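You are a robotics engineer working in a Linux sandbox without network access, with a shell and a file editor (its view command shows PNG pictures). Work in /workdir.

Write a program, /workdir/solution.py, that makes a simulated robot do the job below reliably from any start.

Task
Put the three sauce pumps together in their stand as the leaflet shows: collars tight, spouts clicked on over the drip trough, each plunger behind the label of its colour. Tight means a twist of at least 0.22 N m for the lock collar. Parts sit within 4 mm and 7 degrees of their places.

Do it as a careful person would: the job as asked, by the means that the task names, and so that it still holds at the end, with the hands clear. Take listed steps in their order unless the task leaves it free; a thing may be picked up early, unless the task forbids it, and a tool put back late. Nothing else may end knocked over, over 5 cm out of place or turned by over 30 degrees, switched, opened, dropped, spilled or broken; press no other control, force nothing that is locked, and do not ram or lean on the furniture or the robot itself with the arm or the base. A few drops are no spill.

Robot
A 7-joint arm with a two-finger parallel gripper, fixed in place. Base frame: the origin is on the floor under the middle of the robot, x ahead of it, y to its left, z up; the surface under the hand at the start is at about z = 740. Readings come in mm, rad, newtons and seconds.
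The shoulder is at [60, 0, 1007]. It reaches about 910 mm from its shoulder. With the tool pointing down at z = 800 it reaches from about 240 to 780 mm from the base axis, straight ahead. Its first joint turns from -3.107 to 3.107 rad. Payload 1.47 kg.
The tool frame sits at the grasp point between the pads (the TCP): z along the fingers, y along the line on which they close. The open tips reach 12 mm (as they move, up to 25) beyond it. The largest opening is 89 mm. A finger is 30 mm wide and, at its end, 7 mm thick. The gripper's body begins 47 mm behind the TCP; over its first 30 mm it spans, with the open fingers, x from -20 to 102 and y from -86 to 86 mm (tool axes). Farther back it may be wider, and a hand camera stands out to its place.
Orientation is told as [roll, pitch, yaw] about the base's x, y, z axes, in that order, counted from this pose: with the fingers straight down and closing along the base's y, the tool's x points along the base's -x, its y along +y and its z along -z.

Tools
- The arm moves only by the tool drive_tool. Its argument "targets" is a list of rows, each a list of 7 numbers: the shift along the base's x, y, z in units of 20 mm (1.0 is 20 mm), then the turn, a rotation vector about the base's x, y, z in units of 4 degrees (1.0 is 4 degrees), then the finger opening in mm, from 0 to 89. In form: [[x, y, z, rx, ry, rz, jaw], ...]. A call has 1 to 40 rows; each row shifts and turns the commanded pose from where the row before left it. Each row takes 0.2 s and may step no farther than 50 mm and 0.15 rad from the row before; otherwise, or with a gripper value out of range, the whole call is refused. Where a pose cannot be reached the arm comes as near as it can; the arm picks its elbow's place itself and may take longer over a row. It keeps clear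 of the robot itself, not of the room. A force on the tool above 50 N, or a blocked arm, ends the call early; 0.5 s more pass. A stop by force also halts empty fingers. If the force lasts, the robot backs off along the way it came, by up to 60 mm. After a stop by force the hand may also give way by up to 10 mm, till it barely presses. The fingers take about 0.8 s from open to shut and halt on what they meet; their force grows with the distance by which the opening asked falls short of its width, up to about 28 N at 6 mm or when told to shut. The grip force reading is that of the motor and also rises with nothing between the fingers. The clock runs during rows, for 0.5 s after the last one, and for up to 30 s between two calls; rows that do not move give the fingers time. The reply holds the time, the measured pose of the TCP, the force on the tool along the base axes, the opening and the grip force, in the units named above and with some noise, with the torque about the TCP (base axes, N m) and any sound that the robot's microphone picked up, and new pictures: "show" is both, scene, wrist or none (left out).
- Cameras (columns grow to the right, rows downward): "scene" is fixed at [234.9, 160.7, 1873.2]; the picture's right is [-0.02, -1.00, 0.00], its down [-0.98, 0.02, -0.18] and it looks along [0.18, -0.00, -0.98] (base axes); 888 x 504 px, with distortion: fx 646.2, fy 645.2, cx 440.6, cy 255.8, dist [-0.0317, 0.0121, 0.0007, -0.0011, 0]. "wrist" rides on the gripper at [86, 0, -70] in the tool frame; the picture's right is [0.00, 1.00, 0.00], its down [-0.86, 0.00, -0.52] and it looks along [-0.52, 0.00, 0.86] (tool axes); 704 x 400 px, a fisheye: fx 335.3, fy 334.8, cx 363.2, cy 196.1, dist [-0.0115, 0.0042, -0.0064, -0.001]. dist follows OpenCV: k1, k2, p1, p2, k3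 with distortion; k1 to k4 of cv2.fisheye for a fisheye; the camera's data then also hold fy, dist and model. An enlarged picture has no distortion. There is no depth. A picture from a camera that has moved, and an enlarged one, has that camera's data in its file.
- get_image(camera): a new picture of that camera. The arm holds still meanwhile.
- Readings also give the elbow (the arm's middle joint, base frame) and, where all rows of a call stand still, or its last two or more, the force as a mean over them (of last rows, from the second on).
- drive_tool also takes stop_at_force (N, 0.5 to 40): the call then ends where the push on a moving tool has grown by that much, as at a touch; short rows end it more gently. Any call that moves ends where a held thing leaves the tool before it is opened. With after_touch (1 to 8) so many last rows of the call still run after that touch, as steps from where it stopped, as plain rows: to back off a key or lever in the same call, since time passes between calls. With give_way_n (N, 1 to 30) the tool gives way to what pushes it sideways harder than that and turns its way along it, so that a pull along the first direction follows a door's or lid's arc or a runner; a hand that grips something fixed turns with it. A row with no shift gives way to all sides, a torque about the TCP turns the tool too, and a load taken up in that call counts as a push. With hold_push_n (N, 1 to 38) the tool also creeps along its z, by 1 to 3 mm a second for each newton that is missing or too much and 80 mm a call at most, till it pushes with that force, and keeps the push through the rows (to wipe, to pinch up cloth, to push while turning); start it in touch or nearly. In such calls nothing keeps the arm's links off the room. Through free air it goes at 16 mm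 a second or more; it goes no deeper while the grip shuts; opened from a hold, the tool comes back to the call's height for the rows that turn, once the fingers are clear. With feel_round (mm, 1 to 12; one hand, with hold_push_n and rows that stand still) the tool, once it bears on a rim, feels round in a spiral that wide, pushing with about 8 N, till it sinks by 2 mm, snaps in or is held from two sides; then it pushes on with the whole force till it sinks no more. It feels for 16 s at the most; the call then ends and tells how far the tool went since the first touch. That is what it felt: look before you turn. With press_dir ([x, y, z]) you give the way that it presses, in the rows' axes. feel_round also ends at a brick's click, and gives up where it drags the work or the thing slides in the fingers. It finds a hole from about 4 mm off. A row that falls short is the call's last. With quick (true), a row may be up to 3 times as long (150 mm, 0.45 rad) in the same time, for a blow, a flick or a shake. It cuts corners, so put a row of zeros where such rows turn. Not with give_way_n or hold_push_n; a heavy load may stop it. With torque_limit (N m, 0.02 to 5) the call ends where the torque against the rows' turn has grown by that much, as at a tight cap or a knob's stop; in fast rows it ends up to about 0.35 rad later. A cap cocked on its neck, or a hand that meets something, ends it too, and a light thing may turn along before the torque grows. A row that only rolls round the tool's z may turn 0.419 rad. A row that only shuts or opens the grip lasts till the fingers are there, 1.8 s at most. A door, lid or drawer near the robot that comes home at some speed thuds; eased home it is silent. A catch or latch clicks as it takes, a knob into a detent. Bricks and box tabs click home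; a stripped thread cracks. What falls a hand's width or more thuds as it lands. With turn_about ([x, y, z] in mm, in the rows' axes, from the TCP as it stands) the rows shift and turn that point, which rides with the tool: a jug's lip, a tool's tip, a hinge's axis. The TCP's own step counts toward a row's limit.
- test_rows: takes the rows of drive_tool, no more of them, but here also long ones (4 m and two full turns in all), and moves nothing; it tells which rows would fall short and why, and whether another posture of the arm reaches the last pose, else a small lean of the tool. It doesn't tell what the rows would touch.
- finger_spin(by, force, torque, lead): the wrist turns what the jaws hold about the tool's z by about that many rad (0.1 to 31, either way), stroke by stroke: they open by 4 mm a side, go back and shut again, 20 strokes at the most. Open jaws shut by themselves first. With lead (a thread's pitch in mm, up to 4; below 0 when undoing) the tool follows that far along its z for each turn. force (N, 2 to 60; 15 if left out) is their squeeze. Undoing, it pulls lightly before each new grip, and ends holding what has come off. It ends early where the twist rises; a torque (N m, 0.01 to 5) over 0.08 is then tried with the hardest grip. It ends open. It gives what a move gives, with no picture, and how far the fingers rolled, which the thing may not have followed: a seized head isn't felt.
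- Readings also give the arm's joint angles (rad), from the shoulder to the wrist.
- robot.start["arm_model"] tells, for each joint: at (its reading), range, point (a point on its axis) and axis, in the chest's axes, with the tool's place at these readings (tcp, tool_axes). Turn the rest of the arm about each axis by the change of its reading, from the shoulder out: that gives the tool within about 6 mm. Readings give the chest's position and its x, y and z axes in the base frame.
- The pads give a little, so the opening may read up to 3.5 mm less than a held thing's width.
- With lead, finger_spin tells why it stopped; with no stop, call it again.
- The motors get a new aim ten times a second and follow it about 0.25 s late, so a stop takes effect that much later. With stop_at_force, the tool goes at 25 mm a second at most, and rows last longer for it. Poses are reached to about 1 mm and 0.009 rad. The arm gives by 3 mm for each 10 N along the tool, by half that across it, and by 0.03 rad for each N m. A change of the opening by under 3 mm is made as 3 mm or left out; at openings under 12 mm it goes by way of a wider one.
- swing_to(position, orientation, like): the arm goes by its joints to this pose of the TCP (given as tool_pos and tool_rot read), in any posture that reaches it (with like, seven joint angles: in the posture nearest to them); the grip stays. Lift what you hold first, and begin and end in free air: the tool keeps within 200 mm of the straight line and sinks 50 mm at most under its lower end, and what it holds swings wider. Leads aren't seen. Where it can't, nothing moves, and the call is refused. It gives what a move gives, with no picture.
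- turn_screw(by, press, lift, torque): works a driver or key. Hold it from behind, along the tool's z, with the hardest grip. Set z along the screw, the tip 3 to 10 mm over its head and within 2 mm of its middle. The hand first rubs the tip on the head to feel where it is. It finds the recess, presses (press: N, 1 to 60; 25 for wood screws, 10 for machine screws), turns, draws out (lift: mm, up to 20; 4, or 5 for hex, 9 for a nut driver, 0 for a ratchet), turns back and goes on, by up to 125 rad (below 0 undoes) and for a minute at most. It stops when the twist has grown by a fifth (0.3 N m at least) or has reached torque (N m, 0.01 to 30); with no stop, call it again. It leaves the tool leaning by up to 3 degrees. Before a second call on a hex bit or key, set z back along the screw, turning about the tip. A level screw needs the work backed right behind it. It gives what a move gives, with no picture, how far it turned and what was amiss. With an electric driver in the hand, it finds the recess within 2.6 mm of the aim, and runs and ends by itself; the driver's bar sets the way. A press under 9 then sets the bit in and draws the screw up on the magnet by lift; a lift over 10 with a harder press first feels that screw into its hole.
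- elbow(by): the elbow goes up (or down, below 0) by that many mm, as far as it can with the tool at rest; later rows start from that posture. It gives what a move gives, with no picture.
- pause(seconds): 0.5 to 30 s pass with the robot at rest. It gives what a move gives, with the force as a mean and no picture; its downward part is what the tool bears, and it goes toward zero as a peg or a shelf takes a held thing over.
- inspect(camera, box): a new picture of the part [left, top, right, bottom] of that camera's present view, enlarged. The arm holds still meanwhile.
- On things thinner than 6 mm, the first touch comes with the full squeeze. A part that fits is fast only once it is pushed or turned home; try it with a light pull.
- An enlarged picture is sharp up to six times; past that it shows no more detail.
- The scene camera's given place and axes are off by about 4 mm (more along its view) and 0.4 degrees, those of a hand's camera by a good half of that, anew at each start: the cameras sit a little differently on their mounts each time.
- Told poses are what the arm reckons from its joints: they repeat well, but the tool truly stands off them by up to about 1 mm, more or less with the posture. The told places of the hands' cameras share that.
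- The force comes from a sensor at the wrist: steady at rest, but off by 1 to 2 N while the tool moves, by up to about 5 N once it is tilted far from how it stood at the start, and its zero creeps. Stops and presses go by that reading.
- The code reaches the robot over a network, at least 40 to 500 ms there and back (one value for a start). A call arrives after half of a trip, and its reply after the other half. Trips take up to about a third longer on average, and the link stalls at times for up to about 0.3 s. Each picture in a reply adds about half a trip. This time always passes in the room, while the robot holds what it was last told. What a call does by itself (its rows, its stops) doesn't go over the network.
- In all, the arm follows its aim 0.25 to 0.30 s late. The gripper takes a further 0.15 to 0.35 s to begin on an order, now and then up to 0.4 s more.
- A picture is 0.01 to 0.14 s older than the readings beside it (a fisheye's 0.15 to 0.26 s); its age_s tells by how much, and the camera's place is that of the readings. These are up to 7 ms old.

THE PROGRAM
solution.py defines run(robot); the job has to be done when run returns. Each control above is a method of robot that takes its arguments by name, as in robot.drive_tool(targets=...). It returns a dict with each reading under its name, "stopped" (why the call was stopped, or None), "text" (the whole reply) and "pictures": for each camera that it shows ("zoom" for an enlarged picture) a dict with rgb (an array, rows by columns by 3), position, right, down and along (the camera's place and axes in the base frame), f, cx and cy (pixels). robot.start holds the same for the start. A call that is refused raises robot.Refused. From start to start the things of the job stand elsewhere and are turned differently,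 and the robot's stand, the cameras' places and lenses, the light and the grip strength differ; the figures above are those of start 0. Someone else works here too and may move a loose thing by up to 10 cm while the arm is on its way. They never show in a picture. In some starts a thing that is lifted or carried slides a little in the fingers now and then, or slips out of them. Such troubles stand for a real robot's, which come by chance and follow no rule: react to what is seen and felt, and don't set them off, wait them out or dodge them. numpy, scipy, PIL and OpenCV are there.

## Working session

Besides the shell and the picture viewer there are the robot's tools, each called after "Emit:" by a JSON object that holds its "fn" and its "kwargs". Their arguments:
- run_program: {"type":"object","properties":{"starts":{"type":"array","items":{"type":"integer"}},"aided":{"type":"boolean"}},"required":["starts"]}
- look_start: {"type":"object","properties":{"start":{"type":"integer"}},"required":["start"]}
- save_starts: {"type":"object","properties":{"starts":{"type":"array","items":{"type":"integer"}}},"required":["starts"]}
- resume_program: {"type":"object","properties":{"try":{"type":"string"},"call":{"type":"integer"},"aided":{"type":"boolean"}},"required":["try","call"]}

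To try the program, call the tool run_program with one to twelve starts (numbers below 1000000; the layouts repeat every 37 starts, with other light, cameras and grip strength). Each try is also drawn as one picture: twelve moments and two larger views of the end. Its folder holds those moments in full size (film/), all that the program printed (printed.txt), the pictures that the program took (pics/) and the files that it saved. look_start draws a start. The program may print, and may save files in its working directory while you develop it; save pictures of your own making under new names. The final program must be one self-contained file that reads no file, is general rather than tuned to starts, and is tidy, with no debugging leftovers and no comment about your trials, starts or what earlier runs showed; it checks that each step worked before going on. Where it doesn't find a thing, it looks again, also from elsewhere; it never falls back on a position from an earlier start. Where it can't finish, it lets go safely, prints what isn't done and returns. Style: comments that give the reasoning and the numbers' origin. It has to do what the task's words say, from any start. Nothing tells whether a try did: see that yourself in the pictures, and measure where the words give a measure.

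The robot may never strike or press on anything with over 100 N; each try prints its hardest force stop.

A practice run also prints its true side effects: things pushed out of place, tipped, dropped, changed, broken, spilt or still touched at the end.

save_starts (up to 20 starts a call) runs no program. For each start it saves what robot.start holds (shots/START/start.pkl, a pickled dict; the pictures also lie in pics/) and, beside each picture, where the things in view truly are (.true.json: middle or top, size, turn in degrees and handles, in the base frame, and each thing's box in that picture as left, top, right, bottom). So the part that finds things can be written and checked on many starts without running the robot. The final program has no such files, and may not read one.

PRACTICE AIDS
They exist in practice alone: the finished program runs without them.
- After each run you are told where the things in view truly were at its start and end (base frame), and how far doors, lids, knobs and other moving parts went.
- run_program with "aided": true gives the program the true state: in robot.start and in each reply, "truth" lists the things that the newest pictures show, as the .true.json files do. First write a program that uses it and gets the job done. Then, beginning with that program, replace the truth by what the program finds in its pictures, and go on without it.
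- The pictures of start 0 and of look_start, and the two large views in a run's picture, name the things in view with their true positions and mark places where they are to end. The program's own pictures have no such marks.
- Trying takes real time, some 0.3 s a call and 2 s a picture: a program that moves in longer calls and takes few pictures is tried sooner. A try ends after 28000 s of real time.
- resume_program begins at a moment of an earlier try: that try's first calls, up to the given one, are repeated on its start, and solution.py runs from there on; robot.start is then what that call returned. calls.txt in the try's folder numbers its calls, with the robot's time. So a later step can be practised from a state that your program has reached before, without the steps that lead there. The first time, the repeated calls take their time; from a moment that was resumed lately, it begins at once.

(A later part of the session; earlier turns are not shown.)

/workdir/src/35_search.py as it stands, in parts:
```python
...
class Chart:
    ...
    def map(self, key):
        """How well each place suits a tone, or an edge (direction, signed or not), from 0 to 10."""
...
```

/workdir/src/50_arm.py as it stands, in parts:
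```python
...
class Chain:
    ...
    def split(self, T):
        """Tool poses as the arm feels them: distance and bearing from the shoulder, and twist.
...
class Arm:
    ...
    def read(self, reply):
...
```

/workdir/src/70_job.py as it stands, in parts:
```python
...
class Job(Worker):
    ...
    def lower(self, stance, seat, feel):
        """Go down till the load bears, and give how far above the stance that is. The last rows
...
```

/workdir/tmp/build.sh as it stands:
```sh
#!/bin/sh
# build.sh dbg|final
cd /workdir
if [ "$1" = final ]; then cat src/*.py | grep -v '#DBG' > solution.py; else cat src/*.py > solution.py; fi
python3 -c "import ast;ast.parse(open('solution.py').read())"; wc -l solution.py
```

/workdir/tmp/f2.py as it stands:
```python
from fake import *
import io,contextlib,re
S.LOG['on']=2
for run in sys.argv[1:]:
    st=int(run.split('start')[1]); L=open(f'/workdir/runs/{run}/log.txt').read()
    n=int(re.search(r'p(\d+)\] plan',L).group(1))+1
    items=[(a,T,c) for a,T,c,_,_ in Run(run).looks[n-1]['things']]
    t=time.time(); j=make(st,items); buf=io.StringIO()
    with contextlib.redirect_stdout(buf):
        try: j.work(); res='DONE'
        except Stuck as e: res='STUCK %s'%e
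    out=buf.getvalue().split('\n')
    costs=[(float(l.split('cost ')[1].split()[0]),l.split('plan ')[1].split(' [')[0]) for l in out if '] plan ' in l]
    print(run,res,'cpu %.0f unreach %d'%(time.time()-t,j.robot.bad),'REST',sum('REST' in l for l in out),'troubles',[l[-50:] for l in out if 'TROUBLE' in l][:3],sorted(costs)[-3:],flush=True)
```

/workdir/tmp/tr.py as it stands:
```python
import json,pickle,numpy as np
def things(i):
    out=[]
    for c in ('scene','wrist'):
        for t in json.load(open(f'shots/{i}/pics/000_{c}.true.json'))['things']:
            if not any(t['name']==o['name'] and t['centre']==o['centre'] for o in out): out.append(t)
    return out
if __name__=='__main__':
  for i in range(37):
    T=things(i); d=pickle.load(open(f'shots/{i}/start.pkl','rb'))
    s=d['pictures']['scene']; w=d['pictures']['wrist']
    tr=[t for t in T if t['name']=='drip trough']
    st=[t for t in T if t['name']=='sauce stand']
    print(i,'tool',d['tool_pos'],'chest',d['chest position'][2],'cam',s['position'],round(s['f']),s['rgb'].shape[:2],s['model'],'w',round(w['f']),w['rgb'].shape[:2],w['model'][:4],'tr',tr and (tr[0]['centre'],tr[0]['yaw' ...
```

```bash
cd /workdir; cat src/55_plan.py
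```

```text
# ---------------------------------------------------------------------------------------------
# Planning: how to hold a part, and which way to go.
# ---------------------------------------------------------------------------------------------

PAD = 15.0          # half of a finger's width
BACK = 50.0         # the fingers come and go along their own direction over this distance
HIGH = 80.0         # the first look at a part is from this much higher still
GAPS = (7.0, 3.5)   # between an open finger and the part, with room and without


class Grip:
    """The tool's pose in a part's frame, the part's width there, and how poor a hold it is."""

    def __init__(self, G, width, cost=0.0):
        self.G, self.width, self.cost = G, width, cost

    def jaw(self, gap):
        return min(self.width + 2 * gap, OPEN)


def clearances(solids, balls):
    """For each solid, the room that it leaves to each set of balls (x, y, z, radius)."""
    centres = balls[..., :3].reshape(-1, 3)
    low, high = centres.min(0), centres.max(0)
    room = [np.full(balls.shape[:-2], 1e3)]
    for s in solids:
        size = np.abs(s.T[:3, :3]) @ s.half + 75
        if (s.T[:3, 3] + size > low).all() and (s.T[:3, 3] - size < high).all():
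            room.append((s.distance(balls[..., :3]) - balls[..., 3]).min(-1))
    return np.array(room)


def carried(poses, balls):
    """The balls, given in the tool frame, at each of these tool poses."""
    centres = balls[:, :3] @ poses[..., :3, :3].swapaxes(-1, -2) + poses[..., None, :3, 3]
    return np.concatenate([centres, np.broadcast_to(balls[:, 3:], centres.shape[:-1] + (1,))], -1)


def grips(shape, width, zone, floor, places, tilts, frame=np.eye(4), cost=0.0):
    """Grips that close along the y of `frame`. The pads can bear on the zone (x from, to; z from,
    to), and their lowest corner is at z = floor; their ends are tried at each x of `places` and
    each tilt about y. The part's symmetry gives the rest."""
    zone = spots(np.arange(zone[0], zone[1] + 0.1, 2), 0, np.arange(zone[2], zone[3] + 0.1))
    own, middle = shape.solids, apply(inv(frame), shape.middle)
    symmetric = shape.period < 360 and abs(frame[2, 2]) > 0.99 and not frame[:2, 3].any()
    for x, tilt in itertools.product(places, sorted({*tilts, *np.negative(tilts)})):
        R = turn(Y, tilt)
        end = np.array([x, 0, floor + PAD * abs(R[2, 0])])
        across, _, behind = ((zone - end) @ R).T
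        depth = np.minimum(np.minimum(PAD - np.abs(across), behind), 38 - behind)
        touched = zone[depth > 1]
        # Without 6 mm of contact the part would swing round between the pads.
        if depth.max() < 3.5 or norm(np.ptp(touched, axis=0)) < 4:
            continue
        poor = cost + 5 / min(depth.max(), 10) + abs(touched[:, 0].mean() - middle[0]) / 40
        for flip in (0,) if symmetric else (0, 180):
            G = frame @ pose(end + tip(width) * R[:, 2], R @ turn(Z, flip) @ DOWN)
            way = np.array([G @ pose(-d * Z) for d in (0, 12, 24, 36)])
            shut = clearances(own, carried(G, hand_balls(width + 0.2)))
            if min(shut.min(), clearances(own, carried(way, hand_balls(width + 7))).min()) > 0:
                yield Grip(G, width, poor)


def about(x, degrees):
    return pose((x, 0, 0), turn(Z, degrees))


def over(z):
    """Frame for grips from below, on a part of this height that lies upside down."""
    return pose(z * Z, turn(Y, 180))


def across(x, z, degrees):
    """Frame for grips that close along the part's own z, about (x, z), from that side of it."""
    return pose((x, 0, z), turn(Z, degrees) @ turn(X, 90))


TILTS, CROSSWISE = (0, 15, 30, 45), about(0, 90)
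# The floors keep the fingers off what the part stands on, before and after it is put in. The
# costlier grips are for parts that stand far off, are hemmed in or have fallen over.
GRIPS = {
    TROUGH: [*grips(TROUGH, 40, (-120, 120, 1, 19), 5, range(-60, 61, 30), TILTS[:3], CROSSWISE),
             *grips(TROUGH, 40, (-120, 120, 1, 19), 11, (-60, 0, 60), TILTS, CROSSWISE, 2.0)],
    JAR: [*grips(JAR, 56, (-53, 53, 0, 110), 84, range(-40, 41, 20), TILTS),
          *grips(JAR, 56, (-53, 53, 0, 110), 92, range(-40, 41, 20), (15, 30, 45, 60), cost=0.5),
          *grips(JAR, 56, (-53, 53, 0, 110), 98, range(-20, 21, 20), TILTS[:2], cost=1.2),
          *grips(JAR, 2.5, (-20, 20, 0, 110), 88, (-4, 0, 4), TILTS, about(58.75, 90), 4.0)],
    LID: [*grips(LID, 60, (-54, 54, 8, 16), 4.5, range(-30, 31, 15), TILTS),
          *grips(LID, 60, (-54, 54, 8, 16), 9, range(-40, 41, 20), (0,), cost=1.5),
          *grips(LID, 60, (-54, 54, 8, 16), 1.5, (-45, -20, 20, 45), (30, 45, 60), cost=2.5),
          *(g for a in range(0, 180, 30) for g in grips(LID, 32, (0, 0, 16, 27), 18, (-9, 0, 9),
                                                        TILTS[:3], about(NECK, a), 5.0))],
    BARREL: [*grips(BARREL, 24, (0, 0, 117, 129), 118, np.linspace(-10, 10, 7), (*TILTS, 60, 75))],
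    COLLAR: [*grips(COLLAR, 45.6, (0, 0, 0, 16), 4, range(-10, 11, 5), (*TILTS, 60))],
    SPOUT: [*grips(SPOUT, 20, (-10, 10, 0, 28), 7, (-8, 0, 8), TILTS),
            *grips(SPOUT, 20, (-10, 10, 0, 28), 13, (0, 8), (0, 10), cost=1.5),
            *grips(SPOUT, 20, (-10, 10, 0, 28), 7, (-6, -2, 2, 6), (30, 45, 60), CROSSWISE, 1.5)],
    PLUNGER: [*grips(PLUNGER, 34, (0, 0, 80, 89), 75, (-8, 0, 8), TILTS),
              *grips(PLUNGER, 34, (0, 0, 80, 89), 66, range(-8, 9, 4), (45, 60, 75), cost=1.0)],
}
# These will not do for putting a part in, only for laying it down where it can be gripped anew.
ROUGH_GRIPS = {
    TROUGH: [*grips(TROUGH, 40, (-120, 120, 1, 19), 5, (-90, 0, 90), TILTS, over(20) @ CROSSWISE),
             *grips(TROUGH, 20, (-120, 120, -19, 19), 4, (-60, 0, 60), TILTS[:3],
                    across(0, 10, 90))],
    JAR: [*grips(JAR, 56, (-53, 53, 0, 110), 84, range(-40, 41, 20), (*TILTS, 60), over(110)),
          *grips(JAR, 56, (-50, 50, -53, 53), 28, (-30, 0, 30), TILTS, pose(55 * Z, turn(Y, 90)))],
    LID: [*grips(LID, 60, (-54, 54, 0, 8), -5, range(-48, 49, 24), (*TILTS, 60, 72), over(16)),
          *(g for a in (-90, 90) for g in grips(LID, 60, (-4, 4, -54, 54), 30, (-8, 0, 8), TILTS,
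                                                pose(12 * Z, turn(Y, a)))),
          *(g for a in (0, 180)
            for g in grips(LID, 16, (-12, 12, -25, 25), 8, (0,), TILTS[:2], across(-17, 8, a)))],
    BARREL: [g for floor in (30, 62, 80) for g in grips(BARREL, 24, (0, 0, 22, 112), floor,
                                                        (-7, -2, 2, 7), range(30, 151, 15))],
    COLLAR: [*grips(COLLAR, 45.6, (0, 0, 0, 16), 3, range(-10, 11, 5), (*TILTS, 60), over(16)),
             *grips(COLLAR, 45.6, (0, 0, 0, 16), -7, (-8, 8), (75, 90, 105)),
             *grips(COLLAR, 16, (-10, 10, 14, 20), 6, (0,), (0,), across(0, 8, 0))],
    SPOUT: [*grips(SPOUT, 10, (-60, -14, 54, 54), 47, (-45, -25), TILTS),
            *grips(SPOUT, 20, (-10, 10, 0, 28), 0, (-6, -2, 2, 6), range(75, 136, 15), CROSSWISE),
            *(g for a in (0, 180)
              for g in grips(SPOUT, 10, (-12, 12, 0, 0), -5, (0,), TILTS[:3], across(-37, 54, a)))],
    PLUNGER: [*grips(PLUNGER, 18.5, (0, 0, 50, 78), 47, (-8, -5, 5, 8), (90, 105, 120)),
              *grips(PLUNGER, 13, (0, 0, 2, 48), 14, (-8, -4, 4, 8), range(60, 166, 15)),
              *grips(PLUNGER, 13.5, (-6, 6, 11, 16), 10.2, (0,), (0,), across(0, 85.75, 0))],
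}
# Let go at these tilts, which are short of the balance on its edge, a part falls onto its foot.
TOPPLES = {LID: [turn(Y, a) for a in (-70, -45, 45, 70)] + [turn(X, a) for a in (-50, 50)],
           COLLAR: [turn(Y, 45)], TROUGH: [turn(Y, 45)]}


class Stances:
    """The tool poses in which each grip can take a part from one of these poses, or leave it there.
    The fingers need this much room."""

    def __init__(self, chain, grips, poses, solids, room):
        self.grips, self.solids, self.room, self.found = grips, solids + [TABLE_TOP], room, {}
        self.tools = poses @ np.array([g.G for g in grips])[:, None]
        self.costs = np.full(self.tools.shape[:2], np.inf)
        self.forearms = np.full((*self.tools.shape[:2], 4, 4), 58.0)       # as balls
        down = self.tools[..., 2, 2] < -0.25
        if down.any():
            tools = self.tools[down]
            highs = tools @ pose(-BACK * Z) + pose(HIGH * Z) - pose()
            q, fine, points = chain.solve(np.vstack([tools, highs]))
            q, fine = q[:len(tools)], fine[:len(tools)] & fine[len(tools):]
            elbow, wrist = points[:len(tools), 3:4], points[:len(tools), 5:6]
            self.forearms[down, :, :3] = wrist + unit(elbow - wrist) * [[0], [60], [120], [180]]
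            lean, view = (np.degrees(np.arccos(np.clip(-tools[:, 2, :3] @ v, -1, 1)))
                          for v in (Z, CAMERA[:3, 2]))
            # Best is a hand that points down, its camera looking down and its joints mid-range.
            cost = (lean / 30) ** 2 + 0.5 * (view / 45) ** 2 + (q[:, 6] / 2.2) ** 2
            cost += 3 * np.maximum(0, np.abs(q[:, 3] - 1.8) - 0.7)
            cost += 4 * np.maximum(0, 0.5 - q[:, 5])
            self.costs[down] = np.where(fine, cost, np.inf)

    def surcharge(self, T, cost, degrees):
        """Add this to the cost of the stances near tool pose T."""
        cos = (np.einsum("...ij,ij", self.tools[..., :3, :3], T[:3, :3]) - 1) / 2
        near = norm(self.tools[..., :3, 3] - T[:3, 3], axis=-1) < 25
        self.costs += cost * (near & (cos > np.cos(rad(degrees))))

    def best(self, k):
        """For grip k: (cost, tool pose, opening) of its best stance that leaves the hand room."""
        if k not in self.found:
            grip, usable = self.grips[k], np.isfinite(self.costs[k])
            tools, self.found[k] = self.tools[k, usable], (np.inf, None, None)
            ups = np.array([pose(d * Z) - pose() for d in (0, 12, 25, 50, 80)])
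            backs = tools[:, None] @ np.array([pose(-d * Z) for d in (0, 20, BACK)])
            for gap in GAPS if usable.any() else ():
                ways = (np.hstack([backs, backs[:, -1:] + ups[3:]]), tools[:, None] + ups)
                balls = np.hstack([carried(way, hand_balls(jaw))
                                   for way, jaw in zip(ways, (grip.jaw(gap), grip.width))])
                # The fingers' place and size are well known; the rest of the hand needs more room.
                balls[..., FINGER_BALLS:, 3] += 3.5
                balls = np.hstack([balls.reshape(len(tools), -1, 4), self.forearms[k, usable]])
                room = clearances(self.solids, balls)
                costs = self.costs[k, usable] + (np.maximum(0, 8 - room) ** 2).sum(0) / 25
                costs = np.where(room.min(0) > self.room, costs + (GAPS[0] - gap) / 3, np.inf)
                if costs.min() < self.found[k][0]:
                    self.found[k] = costs.min(), tools[costs.argmin()], grip.jaw(gap)
        return self.found[k]


class Plan:
    """How to bring a part to a seat: the cheapest grip that suits both the stances for taking it
    and those for leaving it. The cost is infinite if there is none under the limit."""

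    def __init__(self, thing, seat, takes, leaves, limit=np.inf):
        self.thing, self.seat, self.cost = thing, seat, np.inf
        least = takes.costs.min(1) + leaves.costs.min(1) + [g.cost for g in takes.grips]
        for k in np.argsort(least):
            if least[k] >= min(self.cost, limit):
                break
            taking, take, jaw = takes.best(k)
            cost = taking + takes.grips[k].cost + (leaves.best(k)[0] if take is not None else 0)
            if cost < min(self.cost, limit):
                self.cost, self.grip, self.take, self.jaw = cost, takes.grips[k], take, jaw
                self.leave = leaves.best(k)[1]


class Seat:
    """A place for a part on another thing, and how far the part goes in or over there. It is one of
    the leaflet's if `final`, and else one to rest the part on for a while."""

    def __init__(self, shape, base, offset, depth=0.0, final=False, colour=None):
        self.shape, self.base, self.offset, self.depth = shape, base, offset, depth
        self.final, self.colour = final, colour

    @property
    def T(self):
        return self.base.T @ self.offset


def first_of(plans):
    return next(filter(None, plans), None)


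class Planner:
    """Chooses which part to take up next, how, and where to put it."""

    def __init__(self, chain, world):
        self.chain, self.world = chain, world
        self.failures = []              # tool poses that did not work

    def stances(self, thing, T, grips, keep=None, room=1.2, but=()):
        """Those near the tool pose `keep` are a little cheaper, so that a plan is kept to."""
        stances = Stances(self.chain, grips, T @ thing.shape.likes,
                          self.world.solids([thing, *but]), room)
        for failure in self.failures:
            stances.surcharge(failure, 5.0, 20)
        if keep is not None:
            stances.surcharge(keep, -0.6, 10)
        return stances

    def covering(self, seat):
        """The loose things that lie in a part's way into the seat."""
        way = np.vstack([apply(seat.T, seat.shape.skin) + z * Z for z in (0, 12, 25, 50, 80)])
        return [t for t in self.world.loose() if distance(t.solids, way).min() < 2]

    def strays(self):
        """The loose things that lie in or on the stand, or that room has been made for."""
        stand = box((-113, 113), (-140, 140), (0, 300)).at(self.world.of(STAND)[0].T)
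        return [t for t in self.world.loose() if t.hemmed or stand.distance(t.skin).min() < -3]

    def free_spot(self, shape, lay, others, away):
        """The freest place on the mats, within easy reach, for a part that lies like this."""
        ticks, skin, best = range(-105, 106, 21), apply(lay, shape.skin), (-np.inf,)
        grid = spots(ticks, ticks, MAT)
        (x, y), (length, width), yaw = cv2.minAreaRect(skin[:, :2].astype(np.float32))
        footprint = Solid(pose((x, y, 0), turn(Z, yaw)), (length / 2, width / 2, 1e3))
        for mat in self.world.of(*MATS):
            half, places = mat.solids[0].half[:2], apply(mat.T, grid)
            near = apply(inv(mat.T), others)
            near = np.vstack([near[(np.abs(near[:, :2]) < half + 70).all(1)], 1e3 * X])
            room = footprint.distance(near - grid[:, None]).min(1)
            reach = norm((places - self.chain.shoulder)[:, :2], axis=1)
            ease = np.minimum(room, 70) - np.abs(reach - 480) / 4
            ease -= sum(40 * (norm((places - T[:3, 3])[:, :2], axis=1) < 70) for T in self.failures)
            fits = (room > 12) & (np.abs(grid[:, None] + skin)[..., :2] < half - 4).all((1, 2))
            for point in away:
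                fits &= norm((places - point)[:, :2], axis=1) > 100 + shape.radius / 2
            k = np.where(fits, ease, -np.inf).argmax()
            if fits[k] and ease[k] > best[0]:
                best = ease[k], Seat(shape, mat, shifted(lay, grid[k]))
        return best[1:]

    def resting_places(self, thing, away=()):
        """Empty holders, and a spot on the mats for each way up and round; none near `away`."""
        shape, world, seats = thing.shape, self.world, []
        solids = [s for s in world.solids([thing]) if s.top > TABLE + MAT + 3]
        for tray, (x, y, radius, top) in itertools.product(world.of(TRAY), HOLDERS):
            above = apply(tray.T, spots(x, y, [top + 20, top + 50]))
            if shape is (BARREL if radius > 12 else PLUNGER) and distance(solids, above).min() > 12:
                if all(norm((above[0] - point)[:2]) > 50 for point in (*away, thing.middle)):
                    seats.append(Seat(shape, tray, pose((x, y, MAT)), top - MAT))
        others = np.unique(np.round(np.vstack([s.skin() for s in solids]) / 6) * [6, 6, 0], axis=0)
        # A barrel or a plunger would hardly stay on its tip.
        lays = shape.rests[shape in (BARREL, PLUNGER):] + [*map(shape.laid, TOPPLES.get(shape, ()))]
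        for lay, yaw in itertools.product(lays, range(0, 360, 45)):
            if lay[2, 2] < 0.999 or yaw < max(shape.period, 1):
                seats += self.free_spot(shape, pose(R=turn(Z, yaw)) @ lay, others, away)
        return seats

    def holding(self, thing, but=()):
        """The cost of just taking hold of the part, if those things were out of the way."""
        takes = self.stances(thing, thing.T, GRIPS[thing.shape] + ROUGH_GRIPS[thing.shape], but=but)
        return Plan(thing, None, takes, takes).cost

    def direct(self, things, seats):
        """The cheapest plan that puts one of the parts straight into one of the seats, if any."""
        best, limit, grips = None, np.inf, GRIPS[things[0].shape]
        takes = {thing: self.stances(thing, thing.T, grips) for thing in things}
        middle = np.mean([t.middle for t in things], axis=0)
        for seat in seats:
            covering = self.covering(seat)
            leaves = self.stances((covering + things)[0], seat.T, grips)
            # Filling the farthest seat first spares carrying parts over those that are in.
            gain = norm(seat.T[:3, 3] - middle) / 100
            for thing in things:
                if thing.colour == seat.colour and covering in ([], [thing]):
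                    plan = Plan(thing, seat, takes[thing], leaves, limit + gain)
                    if plan.cost < np.inf:
                        best, limit = plan, plan.cost - gain
        return best

    def staged(self, thing, seats=(), away=()):
        """The best plan that lays the part down where it can be gripped for one of the seats or,
        failing that, lays it down as upright as can be. None if it cannot be moved to any gain."""
        if thing.moves > 3 or self.holding(thing) == np.inf:
            return None
        shape, best, limit = thing.shape, None, np.inf
        grips = GRIPS[shape] + ROUGH_GRIPS[shape]
        takes = self.stances(thing, thing.T, grips)
        leaves = [self.stances(thing, s.T, GRIPS[shape]) for s in seats if s.colour == thing.colour]
        for place in self.resting_places(thing, away):
            plan = Plan(thing, place, takes, self.stances(thing, place.T, grips), limit)
            if plan.cost < np.inf:
                # What is still to be done from there is worked out if it can be, and else guessed.
                up = place.offset[2, :3]
                topples = any(np.allclose(up, R[2]) for R in TOPPLES.get(shape, ()))
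                onward = 40 if topples else 80 - 30 * up[2] - 20 * (up[2] > 0.99 and not leaves)
                if leaves and thing.T[2, 2] > 0.9:
                    onward = np.inf
                if leaves and not topples:
                    between = self.stances(thing, place.T, GRIPS[shape])
                    onward = min(onward, *(Plan(thing, None, between, last, limit - plan.cost).cost
                                           for last in leaves))
                if plan.cost + onward < limit:
                    best, limit = plan, plan.cost + onward
        return best

    def make_room(self, thing):
        """A plan that moves away what keeps the hand from the part, if any. That can be a part
        that has been put in, as long as it is free to come out again."""
        stack = self.world.stack
        near = [t for t in self.world.things if t is not thing and t.shape not in FIXTURES
                and distance(t.solids, thing.skin).min() < 90
                and not any(top.fast or top.turned for top in stack(t))]

        def without(things):
            return self.holding(thing, [top for t in things for top in stack(t)])

        enough = min(without(near) + 5, without([]) - 1)
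        if without(near) >= enough:
            return None
        for t in sorted(near, key=lambda t: (not t.seat, -norm(t.middle - thing.middle))):
            rest = [other for other in near if other is not t]
            near = rest if without(rest) < enough else near
        tops = [stack(t)[-1] for t in near]
        plan = first_of(self.staged(t, away=[thing.middle, t.middle]) for t in tops)
        thing.hemmed = plan is not None
        return plan

    def choose(self, things, seats):
        """The plan for the next part or, first, for what has to be done so that there is one."""
        def clearing(thing):
            return self.staged(thing, away=[thing.middle]) or self.make_room(thing)

        strays = self.strays()
        plan = first_of(clearing(t) for t in strays if t not in things)
        things = [t for t in things if t in strays and t.moves < 2] or things
        plan = plan or self.direct(things, seats)
        # A cost of 25 is that of a hand that lies almost level, or of a stance that keeps failing.
        if plan is None or (plan.seat.final and plan.cost > 25):
            things = [plan.thing] if plan else things
            plan = (first_of(self.staged(t, seats) for t in things)
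                    or first_of(self.make_room(t) for t in things) or plan)
        if plan is None:
            self.world.letdowns += [Thing(t.shape, t.T) for t in things]
            raise Trouble(f"there is no way to take hold of the {things[0].name}", things[0].middle)
        log("plan", plan.thing.name, plan.thing.middle, "final" if plan.seat.final else "REST", plan.seat.T[:3, 3], angle(plan.seat.T[:3, 2], Z), "cost", plan.cost, "w", plan.grip.width, plan.jaw, "lean", round(angle(plan.take[:3, 2], -Z)), round(angle(plan.leave[:3, 2], -Z)), "twist", round(self.chain.split(plan.take)[2]), round(self.chain.split(plan.leave)[2])) #DBG
        return plan

    def revise(self, plan):
        """The plan, after a better look at its part."""
        thing, seat = plan.thing, plan.seat
        grips = GRIPS[thing.shape] + ([] if seat.final else ROUGH_GRIPS[thing.shape])
        plan = Plan(thing, seat, self.stances(thing, thing.T, grips, plan.take),
                    self.stances(thing, seat.T, grips))
        if plan.cost == np.inf or (seat.final and thing.colour != seat.colour):
            raise Trouble(f"the {thing.name} needs another plan")
        return plan


def route(arm, goal, balls, solids, room, floor):
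    """Tool poses from over the present one to over the goal, in an arc about the robot. It is high
    enough to leave the balls (the hand and its load) this much room and to keep them above `floor`.
    """
    chain, ends = arm.chain, np.array([arm.T, goal])
    radius, bearing, twist = chain.split(ends)
    twist[0] += 360 * round((-np.degrees(arm.joints[6]) - twist[0]) / 360)
    # A tilt that stays the same for the tool, not for the arm, keeps a load upright as it turns.
    leans = [rotvec(swing(-Z, turn(Z, -b - w) @ T[:3, 2])) for T, b, w in zip(ends, bearing, twist)]
    tilts = [turn(Z, w) @ lean for w, lean in zip(twist, leans)]
    best = None
    for detour, manner in [*itertools.product((False, True), ("tool", "arm")), (True, "straight")]:
        # On the detour the hand turns only at 450 mm from the shoulder, where it turns most freely;
        # as a last resort it is set straight for that.
        stops = np.array([radius[0], 450, 450, radius[1]]) if detour else np.linspace(*radius, 4)
        length = np.hypot(rad(np.ptp(bearing)) * stops.max(), 3 * np.abs(np.diff(stops)).max())
        lean = norm(leans, axis=1).max() if manner == "straight" else norm(leans[1] - leans[0])
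        spin = np.ptp(twist) + np.ptp(bearing) + np.degrees(lean)
        s = np.linspace(0, 1, 2 * int(max(length / 32, spin / 7 * (1 + 2 * detour), 1)) + 3)
        poses = []
        for here, done in zip(s, np.clip(3 * s - 1, 0, 1) if detour else s):
            mix = np.array([1 - done, done])
            tilt = {"tool": turn(Z, mix @ twist) @ (mix @ leans), "arm": mix @ tilts,
                    "straight": np.clip([1 - 3 * here, 3 * here - 2], 0, 1) @ tilts}[manner]
            z, b = np.array([1 - here, here]) @ np.column_stack([ends[:, 2, 3], bearing])
            poses.append(chain.join(np.interp(3 * here, range(4), stops), b, z, mix @ twist, tilt))
        poses = np.array(poses)
        for _ in range(60):
            placed = carried(poses, balls)
            low = clearances(solids, placed).min(0) < room
            low |= (placed[..., 2] - placed[..., 3]).min(1) < floor
            if not low.any():
                break
            # The rows cut corners, so the neighbours go up too; and the way has no dips.
            z = poses[:, 2, 3]
            for i in np.flatnonzero(low):
                near = np.abs(np.arange(len(s)) - i)
                z = np.maximum(z, poses[i, 2, 3] + 8 - 25 * np.maximum(near - 2, 0))
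            rising, falling = np.maximum.accumulate(z), np.maximum.accumulate(z[::-1])[::-1]
            poses[:, 2, 3] = np.minimum(rising, falling)
        q, fine, _ = chain.solve(poses)
        faults = (~fine).sum() + (np.abs(np.diff(q, axis=0)).max(1) > 0.3).sum()
        if best is None or faults < best[0]:
            best = faults, poses[::2]
        if not faults:
            break
    if best[0]: log("  route faults", best[0], len(best[1])) #DBG
    return best[1]
```

```bash
cd /workdir; cat src/70_job.py
```

```text
# ---------------------------------------------------------------------------------------------
# The job.
# ---------------------------------------------------------------------------------------------

# The leaflet's steps: the part, what it goes on, where its foot comes to rest there, and how far it
# goes in or over. A collar first rests on the start of its thread.
STEPS = [(TROUGH, STAND, [(-85, 0, 8)], 4),
         (JAR, STAND, [(35, y, 8) for y in BAYS], 30),
         (LID, JAR, [(0, 0, 102.5)], 8),
         (BARREL, LID, [(NECK, 0, -84)], 112),
         (COLLAR, LID, [(NECK, 0, 25.7)], 19),
         (SPOUT, LID, [(PORT, 0, 15.5)], 9),
         (PLUNGER, BARREL, [(0, 0, 80.5)], 50)]
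THREAD = 6.5        # how far a collar goes down its thread, in two turns
TWIST = 0.3         # N m: a third over the 0.22 that counts as tight
PATIENCE = 14       # setbacks and new grips in a row, with no part put in


class Stuck(Exception):
    """The job cannot be finished; the message says why."""


class Job(Worker):
    def __init__(self, robot):
        super().__init__(robot)
        self.planner = self.labels = None
        self.errand = None              # the plan for the held part; without one it is put down
        self.suspects = []              # places that need a new look
        self.setbacks = 0
        self.checked = False            # the stand has been looked over since the last change

    # ----- what is where -----

    def get_ready(self):
        """Find the stand, true the camera on it, read its labels and find the rest."""
        for first in (-84, -70, -77):
            views = self.look_over(first)
            self.world = world = World(views)
            world.survey(self.charts(views), (STAND, LEAFLET))
            near = world.of(STAND) and self.calibrate(world.of(STAND)[0], views)
            if near:
                break
        else:
            raise Stuck("the stand is not to be seen")
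        world.things = world.of(STAND)
        hues = [hue(world.colours(apply(world.things[0].T, points), near)) for points in LABELS]
        self.labels = [list(COLOURS)[rank] for rank in np.argsort(np.argsort(hues))]
        log("labels", self.labels, np.array(hues) * 10) #DBG
        self.planner = Planner(self.arm.chain, world)
        self.search(world.survey(self.charts(views)))

    def open_seats(self):
        """The empty seats of the first step that is not complete."""
        for shape, under, places, depth in STEPS:
            if shape.name in LOG["skip"]: continue #DBG
            taken = [t.seat.T for t in self.world.of(shape) if t.seat]
            bases = [t for t in self.world.of(under) if t.seat or under is STAND]
            seats = [Seat(shape, t, pose(p), depth, final=True) for t in bases for p in places]
            seats = [s for s in seats if all(norm((s.T - T)[:3, 3]) > 1 for T in taken)]
            for seat in seats if shape is PLUNGER else ():
                y = apply(inv(self.world.of(STAND)[0].T), seat.T[:3, 3])[1]
                seat.colour = self.labels[np.abs(y - np.array(BAYS)).argmin()]
            if seats:
                return seats
        return []

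    def sits(self, thing, seat, views, least):
        """Whether the pictures show the part in the seat; None if they do not show the seat. The
        bounds allow for a jar's play in its bay and for the error of a single picture."""
        seen = self.world.judge(thing.shape, seat.T, views, 2.5, 2.5, 2.5, but=[thing])
        off = seen.middle - apply(seat.T, thing.shape.middle)
        log("sits?", thing.name, seen.score, off, angle(seen.T[:3, 2], Z), wrap(heading(seen.T[:3, 0]) - heading(seat.T[:3, 0]))) #DBG
        if not seen.points:
            return None
        if seen.score < least or np.abs(off).max() > 5 or angle(seen.T[:3, 2], Z) > 5:
            return False
        if thing.shape is JAR:
            self.world.move(thing, levelled(seen.T, seat.T[2, 3]))
        return True

    def examine(self, place):
        """Bring what is known round a place up to date, and give the doubtful sightings there."""
        world, views, gone = self.world, self.look_at(place), []
        if not views:
            return []
        charts = [Chart(view, world.white, place, 200) for view in views]
        steady, stand = world.follow_stand(charts), world.of(STAND)[0]
        if not steady and norm(place - stand.middle) > 1:
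            self.suspects.append(stand.middle)
        for thing in [t for t in world.loose() if charts[0].covers(t.middle)]:
            seen = world.refine(thing, views)
            least = DOUBTFUL if thing.examined else PLAIN
            if seen.points and (seen.score < least or norm((thing.middle - place)[:2]) < 40):
                log("gone?", thing.name, thing.middle, seen.score) #DBG
                gone.append(thing)
        for thing in world.things if steady else ():
            # The collar hides its barrel and holds it down.
            covered = any(t.seat and t.seat.base is thing.seat.base for t in world.of(COLLAR)
                          if thing.shape is BARREL and thing.seat)
            if thing.seat and not thing.fast and not covered and world.stack(thing) == [thing]:
                if self.sits(thing, thing.seat, views, DOUBTFUL) is False:
                    gone.append(thing)
        for thing in gone:
            world.forget(thing)
        # A part may have dropped right into a seat. A spout does not show whether it has clicked.
        for seat in self.open_seats():
            thing = Thing(seat.shape, seat.T)
            if seat.shape in world.missing() and seat.shape is not SPOUT:
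                if self.sits(thing, seat, views, PLAIN):
                    world.add(thing, views)
                    thing.seat = seat if thing.colour == seat.colour else None
        doubtful = []
        for shape in world.missing():
            hints = [t.T for t in gone + self.open_seats() if t.shape is shape]
            doubtful += world.scour(shape, charts, hints)
        log("examined", place, "missing", [s.name for s in world.missing()], time.process_time()) #DBG
        return [(seen, views) for seen in doubtful]

    def search(self, leads=(), doubtful=(), seen_at=()):
        """Find the missing parts: at the best leads from near, and all over the bench from far.
        What is still missing then is taken to be where a look from near suggested it most."""
        world, doubtful, seen_at = self.world, list(doubtful), list(seen_at)
        for first in (-70, -84, None):
            places = [(seen.worth, seen.middle, [seen.shape])
                      for seen in (*leads, *(seen for seen, _ in doubtful))]
            # Among the holders a fallen part hardly shows from far. That makes the tray as good as
            # a weak lead, and the other places where the work goes on a little less so.
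            places += [(3.5 if t.shape is TRAY else 2.0, t.middle, COUNTS)
                       for t in world.of(STAND, *MATS)]
            most = len(seen_at) + 3
            for _, place, shapes in sorted(places, key=lambda item: -item[0]):
                new = all(norm((place - old)[:2]) > 70 for old in seen_at)
                if new and len(seen_at) < most and any(s in shapes for s in world.missing()):
                    log("lead", [s.name for s in shapes][0], place, _) #DBG
                    seen_at.append(place)
                    doubtful += self.examine(place)
            if world.missing() and first:
                leads = world.survey(self.charts(self.look_over(first)))
        for seen, views in sorted(doubtful, key=lambda item: -item[0].worth):
            world.admit([seen], views, DOUBTFUL)

    # ----- taking -----

    def confirm(self, thing, views, close):
        """See that the part is as it was thought to be and, from afar, that its neighbours are."""
        world, before = self.world, Thing(thing.shape, thing.T)
        seen = world.refine(thing, views)
        log("refined", thing.name, seen.score, thing.middle, thing.middle - before.middle, angle(thing.T[:3, 2], Z)) #DBG
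        if (seen.points or close) and seen.score < (DOUBTFUL if thing.examined else PLAIN):
            world.letdowns.append(before)
            raise Trouble(f"the {thing.name} is not as it was seen before", thing.middle)
        for other in () if close else world.loose():
            if 0 < norm(other.middle - thing.middle) < 150 and not other.examined:
                if world.refine(other, views).refuted:
                    other.examined = True
                    raise Trouble(f"the {other.name} is not where it was", other.middle)

    def fetch(self, plan):
        """Take up a part, after a look from above it and one from close by."""
        arm, thing, views = self.arm, plan.thing, []
        try:
            for close in (False, True):
                ready = plan.take @ pose(-BACK * Z)
                if close:
                    self.approach(ready, plan.jaw)
                else:
                    self.go(shifted(ready, HIGH * Z), plan.jaw, down=False)
                views.append(self.look(thing.skin if close else None))
                self.confirm(thing, views, close)
                plan = self.planner.revise(plan)
            self.approach(plan.take @ pose(-BACK * Z), plan.jaw)
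            self.reach(plan.take, plan.jaw, thing)
            arm.grip(plan.grip.width - 10)
            log("gripped", arm.p - plan.take[:3, 3], arm.width, arm.force) #DBG
            # The pads give by up to 3.5 mm.
            if not max(plan.grip.width - 4, 0.8) < arm.width < plan.grip.width + 2.5:
                self.world.letdowns.append(Thing(thing.shape, thing.T))
                self.let_go(plan.jaw)
                raise Trouble(f"the fingers did not close on the {thing.name}", thing.middle)
        except Trouble:
            self.planner.failures.append(plan.take)
            raise
        self.world.held, self.grip, self.errand = thing, plan.grip, plan
        thing.seat, thing.hemmed = None, False
        arm_drop(self, thing) #DBG
        self.move([shifted(arm.T, 20 * Z)], stride=5, stop_at_force=14)

    def approach(self, ready, jaw):
        """Go to a pose: straight if it is about under the hand, else by way of a safe height."""
        arm = self.arm
        if norm((ready - arm.T)[:2, 3]) > 15 or norm((ready - arm.T)[:3, :3]) > 0.2:
            return self.go(ready, jaw)
        arm.jaw = jaw
        self.move([ready], stride=10, rest=1, stop_at_force=7)

    def reach(self, stance, jaw, thing):
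        """Slide the open fingers round the part."""
        arm = self.arm
        self.drive([stance], stride=5, stop_at_force=4)
        short = norm(arm.p - stance[:3, 3])
        if short > (3 if arm.stopped else 6):
            self.let_go(jaw)
            raise Trouble(f"the fingers stopped short of the {thing.name}", thing.middle)
        if not arm.stopped:
            arm.settle(stance)

    # ----- leaving -----

    def see_load(self, view):
        """Measure how the part sits in the fingers. They fix it along the line on which they close;
        it can have slid along the pads, and turned about that line."""
        thing, tool = self.world.held, self.arm.T
        shape, frame = thing.shape, tool @ pose((tip(self.grip.width) - 8) * Z)
        sag, flat = -unit(tool[2, :3] * [1, 0, 1]), 4.0 if self.grip.width < 12 else 1.0

        def sighted(slide, spin, play):
            start = frame @ pose(slide, turn(Y, spin)) @ inv(frame) @ thing.T
            slack = [1.5 * play, 1.0, 1.5 * play, flat, play ** 2, 0.6 * flat]
            T, support = fit(shape, start, [view], slack, 1.5 + play, frame=frame)
            # It is more likely to be as it was gripped, where the picture leaves that open.
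            doubt = min(0.012 * np.abs(apply(T, shape.skin) - thing.skin).max(), 0.13)
            return Sighting(shape, T, support.mean() / shape.par - doubt, len(support))

        gripped = sighted(0 * sag, 0, 1.0)
        sightings = [gripped] + [sighted(slide, 0, 2.5) for slide in (6 * sag, -7 * X, 7 * X)]
        if max(seen.score for seen in sightings) < 0.8:
            sightings += [sighted(slide * sag, spin, 2.5) for slide in (-6, 0, 6, 13)
                          for spin in (0, -10, 10, -22, 22, -36, 36)]
        # A pose that hides more of the part behind the fingers scores well too easily.
        expected = max(gripped.points, 1)
        seen = max(sightings, key=lambda seen: seen.score * min(seen.points / expected, 1) ** 0.3)
        d = inv(frame) @ seen.T @ inv(thing.T) @ frame #DBG
        log("load", thing.name, sightings[0].score, seen.score, d[:3, 3], np.degrees(rotvec(d[:3, :3]))) #DBG
        if seen.score > DOUBTFUL:
            thing.T, self.grip = seen.T, Grip(inv(seen.T) @ tool, self.grip.width)
        view.hand += thing.solids
        return seen.score > DOUBTFUL

    def see_base(self, base, view):
        """Measure where the thing stands that the part goes on. A jar has 4 mm of play in its bay,
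        and what sits on it goes along."""
        world, lowest = self.world, base
        while lowest.seat and lowest.seat.base.seat:
            lowest = lowest.seat.base
        seen = world.judge(base.shape, base.T, [view], 3.0, 0.5, 0.2, but=[base])
        log("base", base.name, seen.score, (seen.T - base.T)[:3, 3], wrap(heading(seen.T[:3, 0]) - heading(base.T[:3, 0]))) #DBG
        if seen.refuted and not base.examined:
            base.examined = True
            raise Trouble(f"the {base.name} is not where it was", base.middle)
        if seen.score > (PLAIN if base.shape in FIXTURES else DOUBTFUL):
            # It stays level and at its height, so that the errors of such fits do not add up.
            change = seen.T @ inv(base.T) if base.shape.period else pose(seen.middle - base.middle)
            world.move(lowest, levelled(change @ lowest.T, lowest.T[2, 3]))

    def line_up(self, plan):
        """Bring the held part over its seat and sight both in one picture. Gives the tool's pose
        with the part in the seat, and the opening with which to let go there."""
        thing, seat = plan.thing, plan.seat
        for _ in range(4):
            # A lid hides the jar under it, so it is held back from the camera's side.
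            aside = -unit(plan.leave[:3, 0] * [1, 1, 0]) * (70 if seat.base.shape is JAR else 0)
            self.go(shifted(plan.leave, (seat.depth + 22) * Z + aside), down=False)
            small = seat.base.shape not in FIXTURES
            view = self.look(np.vstack([thing.skin, seat.base.skin]) if small else None)
            if not self.see_load(view) and seat.final and not thing.examined:
                thing.examined = True
                raise Trouble(f"the {thing.name} is not in the fingers as it should be")
            if LOG.get("tilt") and thing.shape is SPOUT and seat.final and not hasattr(thing, "bent"): thing.bent = LOG["rng"].choice([-10, -7, -4, 4, 7, 10]); log("bent", float(thing.bent)) #DBG
            if getattr(thing, "bent", 0) and seat.final: self.grip = Grip(pose(R=turn(Y, thing.bent)) @ self.grip.G, self.grip.width) #DBG
            if seat.depth:
                self.see_base(seat.base, view)
            stances = self.planner.stances(thing, seat.T, [self.grip], plan.leave, room=-1.0)
            before, (_, plan.leave, jaw) = plan.leave, stances.best(0)
            if plan.leave is None:
                raise Trouble(f"the {thing.name} cannot be put there as it is held")
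            change = plan.leave - before
            if norm(change[:3, 3]) < 15 and norm(change[:3, :3]) < 0.15:
                return plan.leave, jaw
        raise Trouble(f"the {thing.name} keeps sliding in the fingers")

    def lower(self, stance, seat, feel):
        """Go down till the load bears, and give how far above the stance that is. The last rows
        are short for a soft touch. A firmer push gets a part past a chamfer."""
        arm, bottom = self.arm, shifted(stance, -10 * Z)
        if seat.depth < 10 or self.drive([shifted(stance, 8 * Z)], stride=5, stop_at_force=5):
            self.drive([bottom], stride=2, stop_at_force=5)
        if seat.depth and arm.p[2] > stance[2, 3] + 4:
            log("firmer", arm.p - stance[:3, 3], arm.force) #DBG
            if feel:
                self.drive([], rest=10, hold_push_n=8, feel_round=4, press_dir=[0, 0, -1])
                log("felt", arm.p - stance[:3, 3], arm.force) #DBG
            self.drive([shifted(arm.T, (bottom[2, 3] - arm.p[2]) * Z)], stride=4, stop_at_force=9)
        log("lowered", arm.p - stance[:3, 3], arm.force) #DBG
        return arm.p[2] - stance[2, 3]

    def click(self, seat):
        """Push a spout on till it is heard to snap; push fits take 6 to 24 N. It has to go on
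        straight, so if it resists it is rocked about the line on which the fingers let it turn."""
        arm, pivot = self.arm, pose(seat.T[:3, 3] + 5 * Z)
        upright = arm.T
        for force, tilt in ((12, 0), (19, 0), (21, 6), (21, -6), (21, 12), (21, -12), (27, 0)):
            if "snap" not in arm.heard and force > 19:
                rocked = pivot @ pose(R=turn(upright[:3, 1], tilt)) @ inv(pivot) @ upright
                self.drive([shifted(rocked, 1.5 * Z)], stride=2, rest=1)
            if "snap" not in arm.heard:
                self.drive([shifted(arm.T, -18 * Z)], stride=2, stop_at_force=force)
                log("pushed", force, tilt, arm.p - upright[:3, 3], arm.heard) #DBG
        return "snap" in arm.heard

    def deliver(self, plan):
        """Carry the held part to its seat and lower it in by feel."""
        arm, world, thing, seat = self.arm, self.world, plan.thing, plan.seat
        for attempt in range(3):
            stance, jaw = self.line_up(plan)
            above = shifted(stance, (seat.depth + 6) * Z)
            self.move([shifted(above, max(arm.p[2] - above[2, 3], 0) * Z)], stride=20)
            if seat.depth:
                self.move([above], stride=5, rest=1, stop_at_force=7)
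            elif not self.drive([above], stride=5, rest=1, stop_at_force=5):
                break                   # it bears on something, and is looked at there
            arm.settle(above)
            arm.heard = ""
            high = self.lower(stance, seat, feel=attempt > 0)
            if not seat.depth:
                break
            if -7 < high < 5.5 and (thing.shape is not SPOUT or self.click(seat)):
                break
            self.move([shifted(arm.T, (above[2, 3] - arm.p[2]) * Z)], stride=5, stop_at_force=14)
        else:
            raise Trouble(f"the {thing.name} does not go home", seat.T[:3, 3])
        thing.T, thing.seat = seat.T, seat if seat.final else None
        thing.fast, thing.examined, self.checked = seat.final and thing.shape is SPOUT, False, False
        self.let_go(jaw)
        views = [self.look(thing.skin)]
        if not seat.final:
            self.setbacks, thing.moves = self.setbacks + 1, thing.moves + 1
            if world.refine(thing, views).score < SURE:
                self.suspects.append(thing.middle)
        elif not self.sits(thing, seat, views, DOUBTFUL) and not thing.fast:
            self.suspects.append(thing.middle)

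    def put_down(self):
        """A plan for laying the held part down as it is held, as upright as can be."""
        thing = self.world.held
        places = self.planner.resting_places(thing)
        # If the fingers reach out beyond the part, it has to be let go a little above the mat.
        for gap in (0, 6, 12, 20):
            seats = [Seat(thing.shape, p.base, shifted(p.offset, gap * Z), p.depth) for p in places]
            stances = [self.planner.stances(thing, seat.T, [self.grip]) for seat in seats]
            plans = [Plan(thing, seat, ways, ways) for seat, ways in zip(seats, stances)]
            if any(plan.cost < np.inf for plan in plans):
                return min(plans, key=lambda plan: plan.cost - 10 * plan.seat.T[2, 2])
        raise Stuck(f"there is no place to put the {thing.name} down")

    def tighten(self, collar):
        """Screw a collar down, with the hand upright on the neck's axis."""
        arm, seat = self.arm, collar.seat
        grip = Grip(pose((0, 0, 4.5 + tip(45.6)), DOWN), 45.6)
        collar.T = shifted(seat.T, -THREAD * min(collar.turned / 12.6, 1) * Z)
        stances = self.planner.stances(collar, collar.T, [grip], arm.T @ pose(BACK * Z))
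        _, stance, jaw = stances.best(0)
        if stance is None:
            raise Trouble("there is no room to turn the collar", collar.middle)
        self.approach(stance @ pose(-BACK * Z), jaw)
        self.reach(stance, jaw, collar)
        arm.stopped = ""
        while collar.turned < 30 and not arm.stopped:
            reply = arm.read(self.robot.finger_spin(by=16, force=15, torque=TWIST, lead=2.8))
            collar.turned += reply["fingers rolled"]
        log("spun", collar.turned, arm.p - stance[:3, 3], arm.stopped) #DBG
        # The thread has two turns. A collar that binds long before that is cocked on its neck, and
        # one that never binds has not caught. Either is undone, and then put on anew.
        collar.fast = "torque" in arm.stopped and collar.turned > 9
        if collar.fast:
            collar.T = shifted(seat.T, -THREAD * Z)
            return self.let_go(arm.width)
        arm.read(self.robot.finger_spin(by=-min(collar.turned + 3, 16), force=15, lead=-2.8))
        collar.seat, collar.turned = None, 0.0
        self.let_go(jaw)
        raise Trouble("the collar did not screw down as it should")

    # ----- the whole -----

    def step(self):
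        """Do the next thing; False if nothing is left."""
        world, seats = self.world, self.open_seats()
        slack = [t for t in world.of(COLLAR) if t.seat and not t.fast]
        if LOG["loose"]: slack = [] #DBG
        things = [t for t in world.loose() if seats and t.shape is seats[0].shape]
        if world.held:
            plan = self.errand or self.put_down()
            try:
                self.deliver(plan)
            except Trouble:
                if world.held and plan.leave is not None:
                    self.planner.failures.append(plan.leave)
                raise
        elif self.suspects:
            place = self.suspects.pop()
            self.search(doubtful=self.examine(place), seen_at=[place])
        elif slack:
            self.tighten(slack[0])
        elif things:
            self.fetch(self.planner.choose(things, seats))
        elif seats:
            self.search()
            if seats[0].shape in world.missing() and len(self.open_seats()) == len(seats):
                if not any(t.shape is seats[0].shape for t in world.loose()):
                    raise Stuck(f"a {seats[0].shape.name} is not to be found")
        elif not self.checked:
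            self.suspects, self.checked = [world.of(STAND)[0].middle], True
        else:
            return False
        return True

    def work(self):
        best = 0
        while self.setbacks < PATIENCE:
            if LOG["t"] > LOG.get("cap", 2500) or time.process_time() > LOG.get("cpu", 1500): raise Stuck("time is up") #DBG
            try:
                if self.planner is None:
                    self.get_ready()
                if not self.step():
                    return
            except (Trouble, self.robot.Refused) as trouble:
                log("TROUBLE", trouble) #DBG
                print(f"Trying again: {trouble}.")
                self.errand, self.setbacks = None, self.setbacks + 1
                if getattr(trouble, "place", None) is not None and self.planner:
                    self.suspects.append(trouble.place)
            progress = sum(bool(t.seat) + t.fast for t in self.world.things)
            if progress > best:
                best, self.setbacks = progress, 0
        raise Stuck("too many attempts have failed")

    def withdraw(self):
        """Lower what is held till it bears on something, let go, and leave the hand clear."""
        arm = self.arm
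        if self.world.held:
            arm.drive([shifted(arm.T, (TABLE - arm.p[2]) * Z)], stride=5, stop_at_force=4)
            self.world.held = None
            arm.grip(arm.width + 2 * GAPS[0])
            arm.drive([arm.T @ pose(-BACK * Z)], stride=5, stop_at_force=7)
        if arm.p[2] < TABLE + 280:
            arm.drive([shifted(arm.T, (TABLE + 280 - arm.p[2]) * Z)], stride=10, stop_at_force=10)

    def undone(self):
        for shape, *_ in STEPS:
            done = [t for t in self.world.of(shape)
                    if t.seat and (t.fast or shape not in (COLLAR, SPOUT))]
            if len(done) < COUNTS[shape]:
                yield f"{shape.name} ({len(done)} of {COUNTS[shape]} in place)"


def run(robot):
    robot = dev_robot(robot) #DBG
    job = Job(robot)
    dev_work(job) #DBG
    try:
        job.work()
        print("The three pumps are put together.")
    except Stuck as reason:
        log("STUCK", reason) #DBG
        print(f"Stopping, as {reason}. Not done: {', '.join(job.undone())}.")
    finally:
        job.withdraw()
        log("END", time.process_time()) #DBG
```

```bash
cd /workdir; tmp/build.sh dbg; cd tmp; (timeout 500 python3 f2.py 018_start169 014_start90 2>&1 | tail -20) & (timeout 500 python3 d2.py 018_start155 018_start166 2>&1 | tail -20); wait
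```

```text
2441 solution.py
Traceback (most recent call last):
  File "/workdir/tmp/d2.py", line 43, in <module>
    print(run,"%.0fs"%(time.time()-t),len(V),ranks,{k.name:len(W.of(k)) for k in COUNTS if len(W.of(k))!=COUNTS[k]},check(W,int(run.split('start')[1])),[(x.name[:4],x.middle[:2].round().astype(int).tolist()) for x in W.of(LEAFLET,BASKET,PLAIN_MAT)],list(sc.values()),flush=True)
                                                                                                                    ~~~~~^^^^^^^^^^^^^^^^^^^^^^^^^^^^^^
  File "/workdir/tmp/d2.py", line 7, in check
    for t in things(start%37):
             ~~~~~~^^^^^^^^^^
  File "/workdir/tmp/tr.py", line 5, in things
    for t in json.load(open(f'shots/{i}/pics/000_{c}.true.json'))['things']:
                       ~~~~^^^^^^^^^^^^^^^^^^^^^^^^^^^^^^^^^^^^^
FileNotFoundError: [Errno 2] No such file or directory: 'shots/7/pics/000_scene.true.json'
018_start169 DONE cpu 40 unreach 0 REST 0 troubles [] [(4.15, 'lid'), (5.01, 'jar'), (5.58, 'lid')]
014_start90 DONE cpu 72 unreach 0 REST 3 troubles [] [(8.53, 'jar'), (8.55, 'barrel'), (11.07, 'jar')]
```

```bash
cd /workdir; ls shots | tr '\n' ' '; cd tmp; (timeout 500 python3 d2.py 014_start90 018_start169 2>&1 | tail -8) & (timeout 400 python3 cases.py 2 3 2>&1 | tail -12); wait
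```

```text
0 1 10 11 12 13 14 15 16 17 18 19 2 20 21 22 23 24 25 26 27 28 29 3 30 31 32 33 34 35 36 4 5 6 7 8 9 2 014_start80 spout 6s FOUND ([484.0, 154.0, 762.0], 28) true (484, 154, 762) 28
     * [484. 154. 762.] 28 score 0.86 n 535 worth 10.9 vet 0.86 False True
       [481. 153. 775.] 10 score 0.61 n 520 worth 7.0 vet 0.60 False True
       [482. 152. 775.] 7 score 0.60 n 527 worth 6.9 vet 0.59 False True
       [488. 160. 775.] 6 score 0.56 n 516 worth 5.8 vet 0.56 False True
3 014_start96 drip trough 22s FOUND ([622.0, 115.0, 758.0], 1) true (622, 113, 758) 0
     * [622. 115. 758.] 1 score 0.94 n 783 worth 17.9 vet 0.93 False True
     * [622. 115. 757.] 1 score 0.94 n 783 worth 17.9 vet 0.93 False True
       [622. 114. 757.] 180 score 1.07 n 572 worth 15.6 vet 1.06 False True
       [669. -39. 783.] 89 score 0.87 n 420 worth 10.0 vet 0.87 True True
                                                                                                                    ~~~~~^^^^^^^^^^^^^^^^^^^^^^^^^^^^^^
  File "/workdir/tmp/d2.py", line 7, in check
    for t in things(start%37):
             ~~~~~~^^^^^^^^^^
  File "/workdir/tmp/tr.py", line 5, in things
    for t in json.load(open(f'shots/{i}/pics/000_{c}.true.json'))['things']:
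                       ~~~~^^^^^^^^^^^^^^^^^^^^^^^^^^^^^^^^^^^^^
FileNotFoundError: [Errno 2] No such file or directory: 'shots/16/pics/000_scene.true.json'
```

```bash
cd /workdir; cat > tmp/names.py <<'E'
import ast,sys,builtins,re,collections
src=open(sys.argv[1]).read()
tree=ast.parse(src)
import symtable
def walk(t):
    yield t
    for c in t.get_children(): yield from walk(c)
top=symtable.symtable(src,'s','exec')
defined={s.get_name() for s in top.get_symbols() if s.is_assigned() or s.is_imported() or s.is_namespace()}
for t in walk(top):
    for s in t.get_symbols():
        if s.is_global() and s.is_referenced() and s.get_name() not in defined and not hasattr(builtins,s.get_name()): print('undefined',t.get_name(),s.get_name())
        if t.get_type()=='function' or str(t.get_type()).lower().endswith('function'):
            if s.is_local() and not s.is_referenced() and s.get_name() not in('_','self') and not s.get_name().startswith('.'):
                used=any(c.lookup(s.get_name()).is_free() for c in list(walk(t))[1:] if s.get_name() in c.get_identifiers())
                if not used: print('unused local',t.get_name(),t.get_lineno(),s.get_name())
words=collections.Counter(re.findall(r'[A-Za-z_]\w*',src))
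for n in ast.walk(tree):
    if isinstance(n,(ast.FunctionDef,ast.ClassDef)) and words[n.name]<2: print('unused def',n.name)
    if isinstance(n,ast.Attribute) and words[n.attr]<2 and isinstance(n.ctx,ast.Store): print('unused attr',n.attr)
for n in defined:
    if words[n]<2: print('unused global',n)
print(max(map(len,src.split('\n'))))
E
cat src/*.py | grep -v '#DBG' > tmp/_final.py; python3 tmp/names.py tmp/_final.py; cd tmp; python3 -c "import _final; print('ok')"
```

```text
undefined top self
unused local skin 109 step
unused local uprights 198 length
unused local uprights 198 width
unused local uprights 198 z
unused local uprights 198 x
unused local uprights 198 step
unused local rounded_rim 212 radius
unused local rounded_rim 212 z
unused local rounded_rim 212 rounding
unused local bend 218 x
unused local bend 218 z
unused local at 267 T
unused local hand_balls 424 end
unused local hand_balls 424 half
unused local __init__ 504 lines
unused local search 702 shape
unused local search 702 most
unused local of 837 shapes
unused local solids 852 but
unused local forget 861 gone
unused local between 928 place
unused local between 928 radius
unused local between 928 rays
unused local colours 933 points
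unused local colours 933 others
unused local fitted 960 knob
unused local fitted 960 circle
unused local leads 1043 level
unused local leads 1043 known
unused local follow_up 1063 T
unused local follow_up 1063 eye
unused local covering 1546 seat
unused local covering 1546 way
unused local strays 1551 stand
unused local make_room 1643 t
unused local true_camera 1753 starts
unused local look_at 1868 column
unused local open_seats 1967 places
unused local open_seats 1967 depth
unused local open_seats 1967 taken
unused local put_down 2240 gap
unused def run
unused global run
100
ok
```

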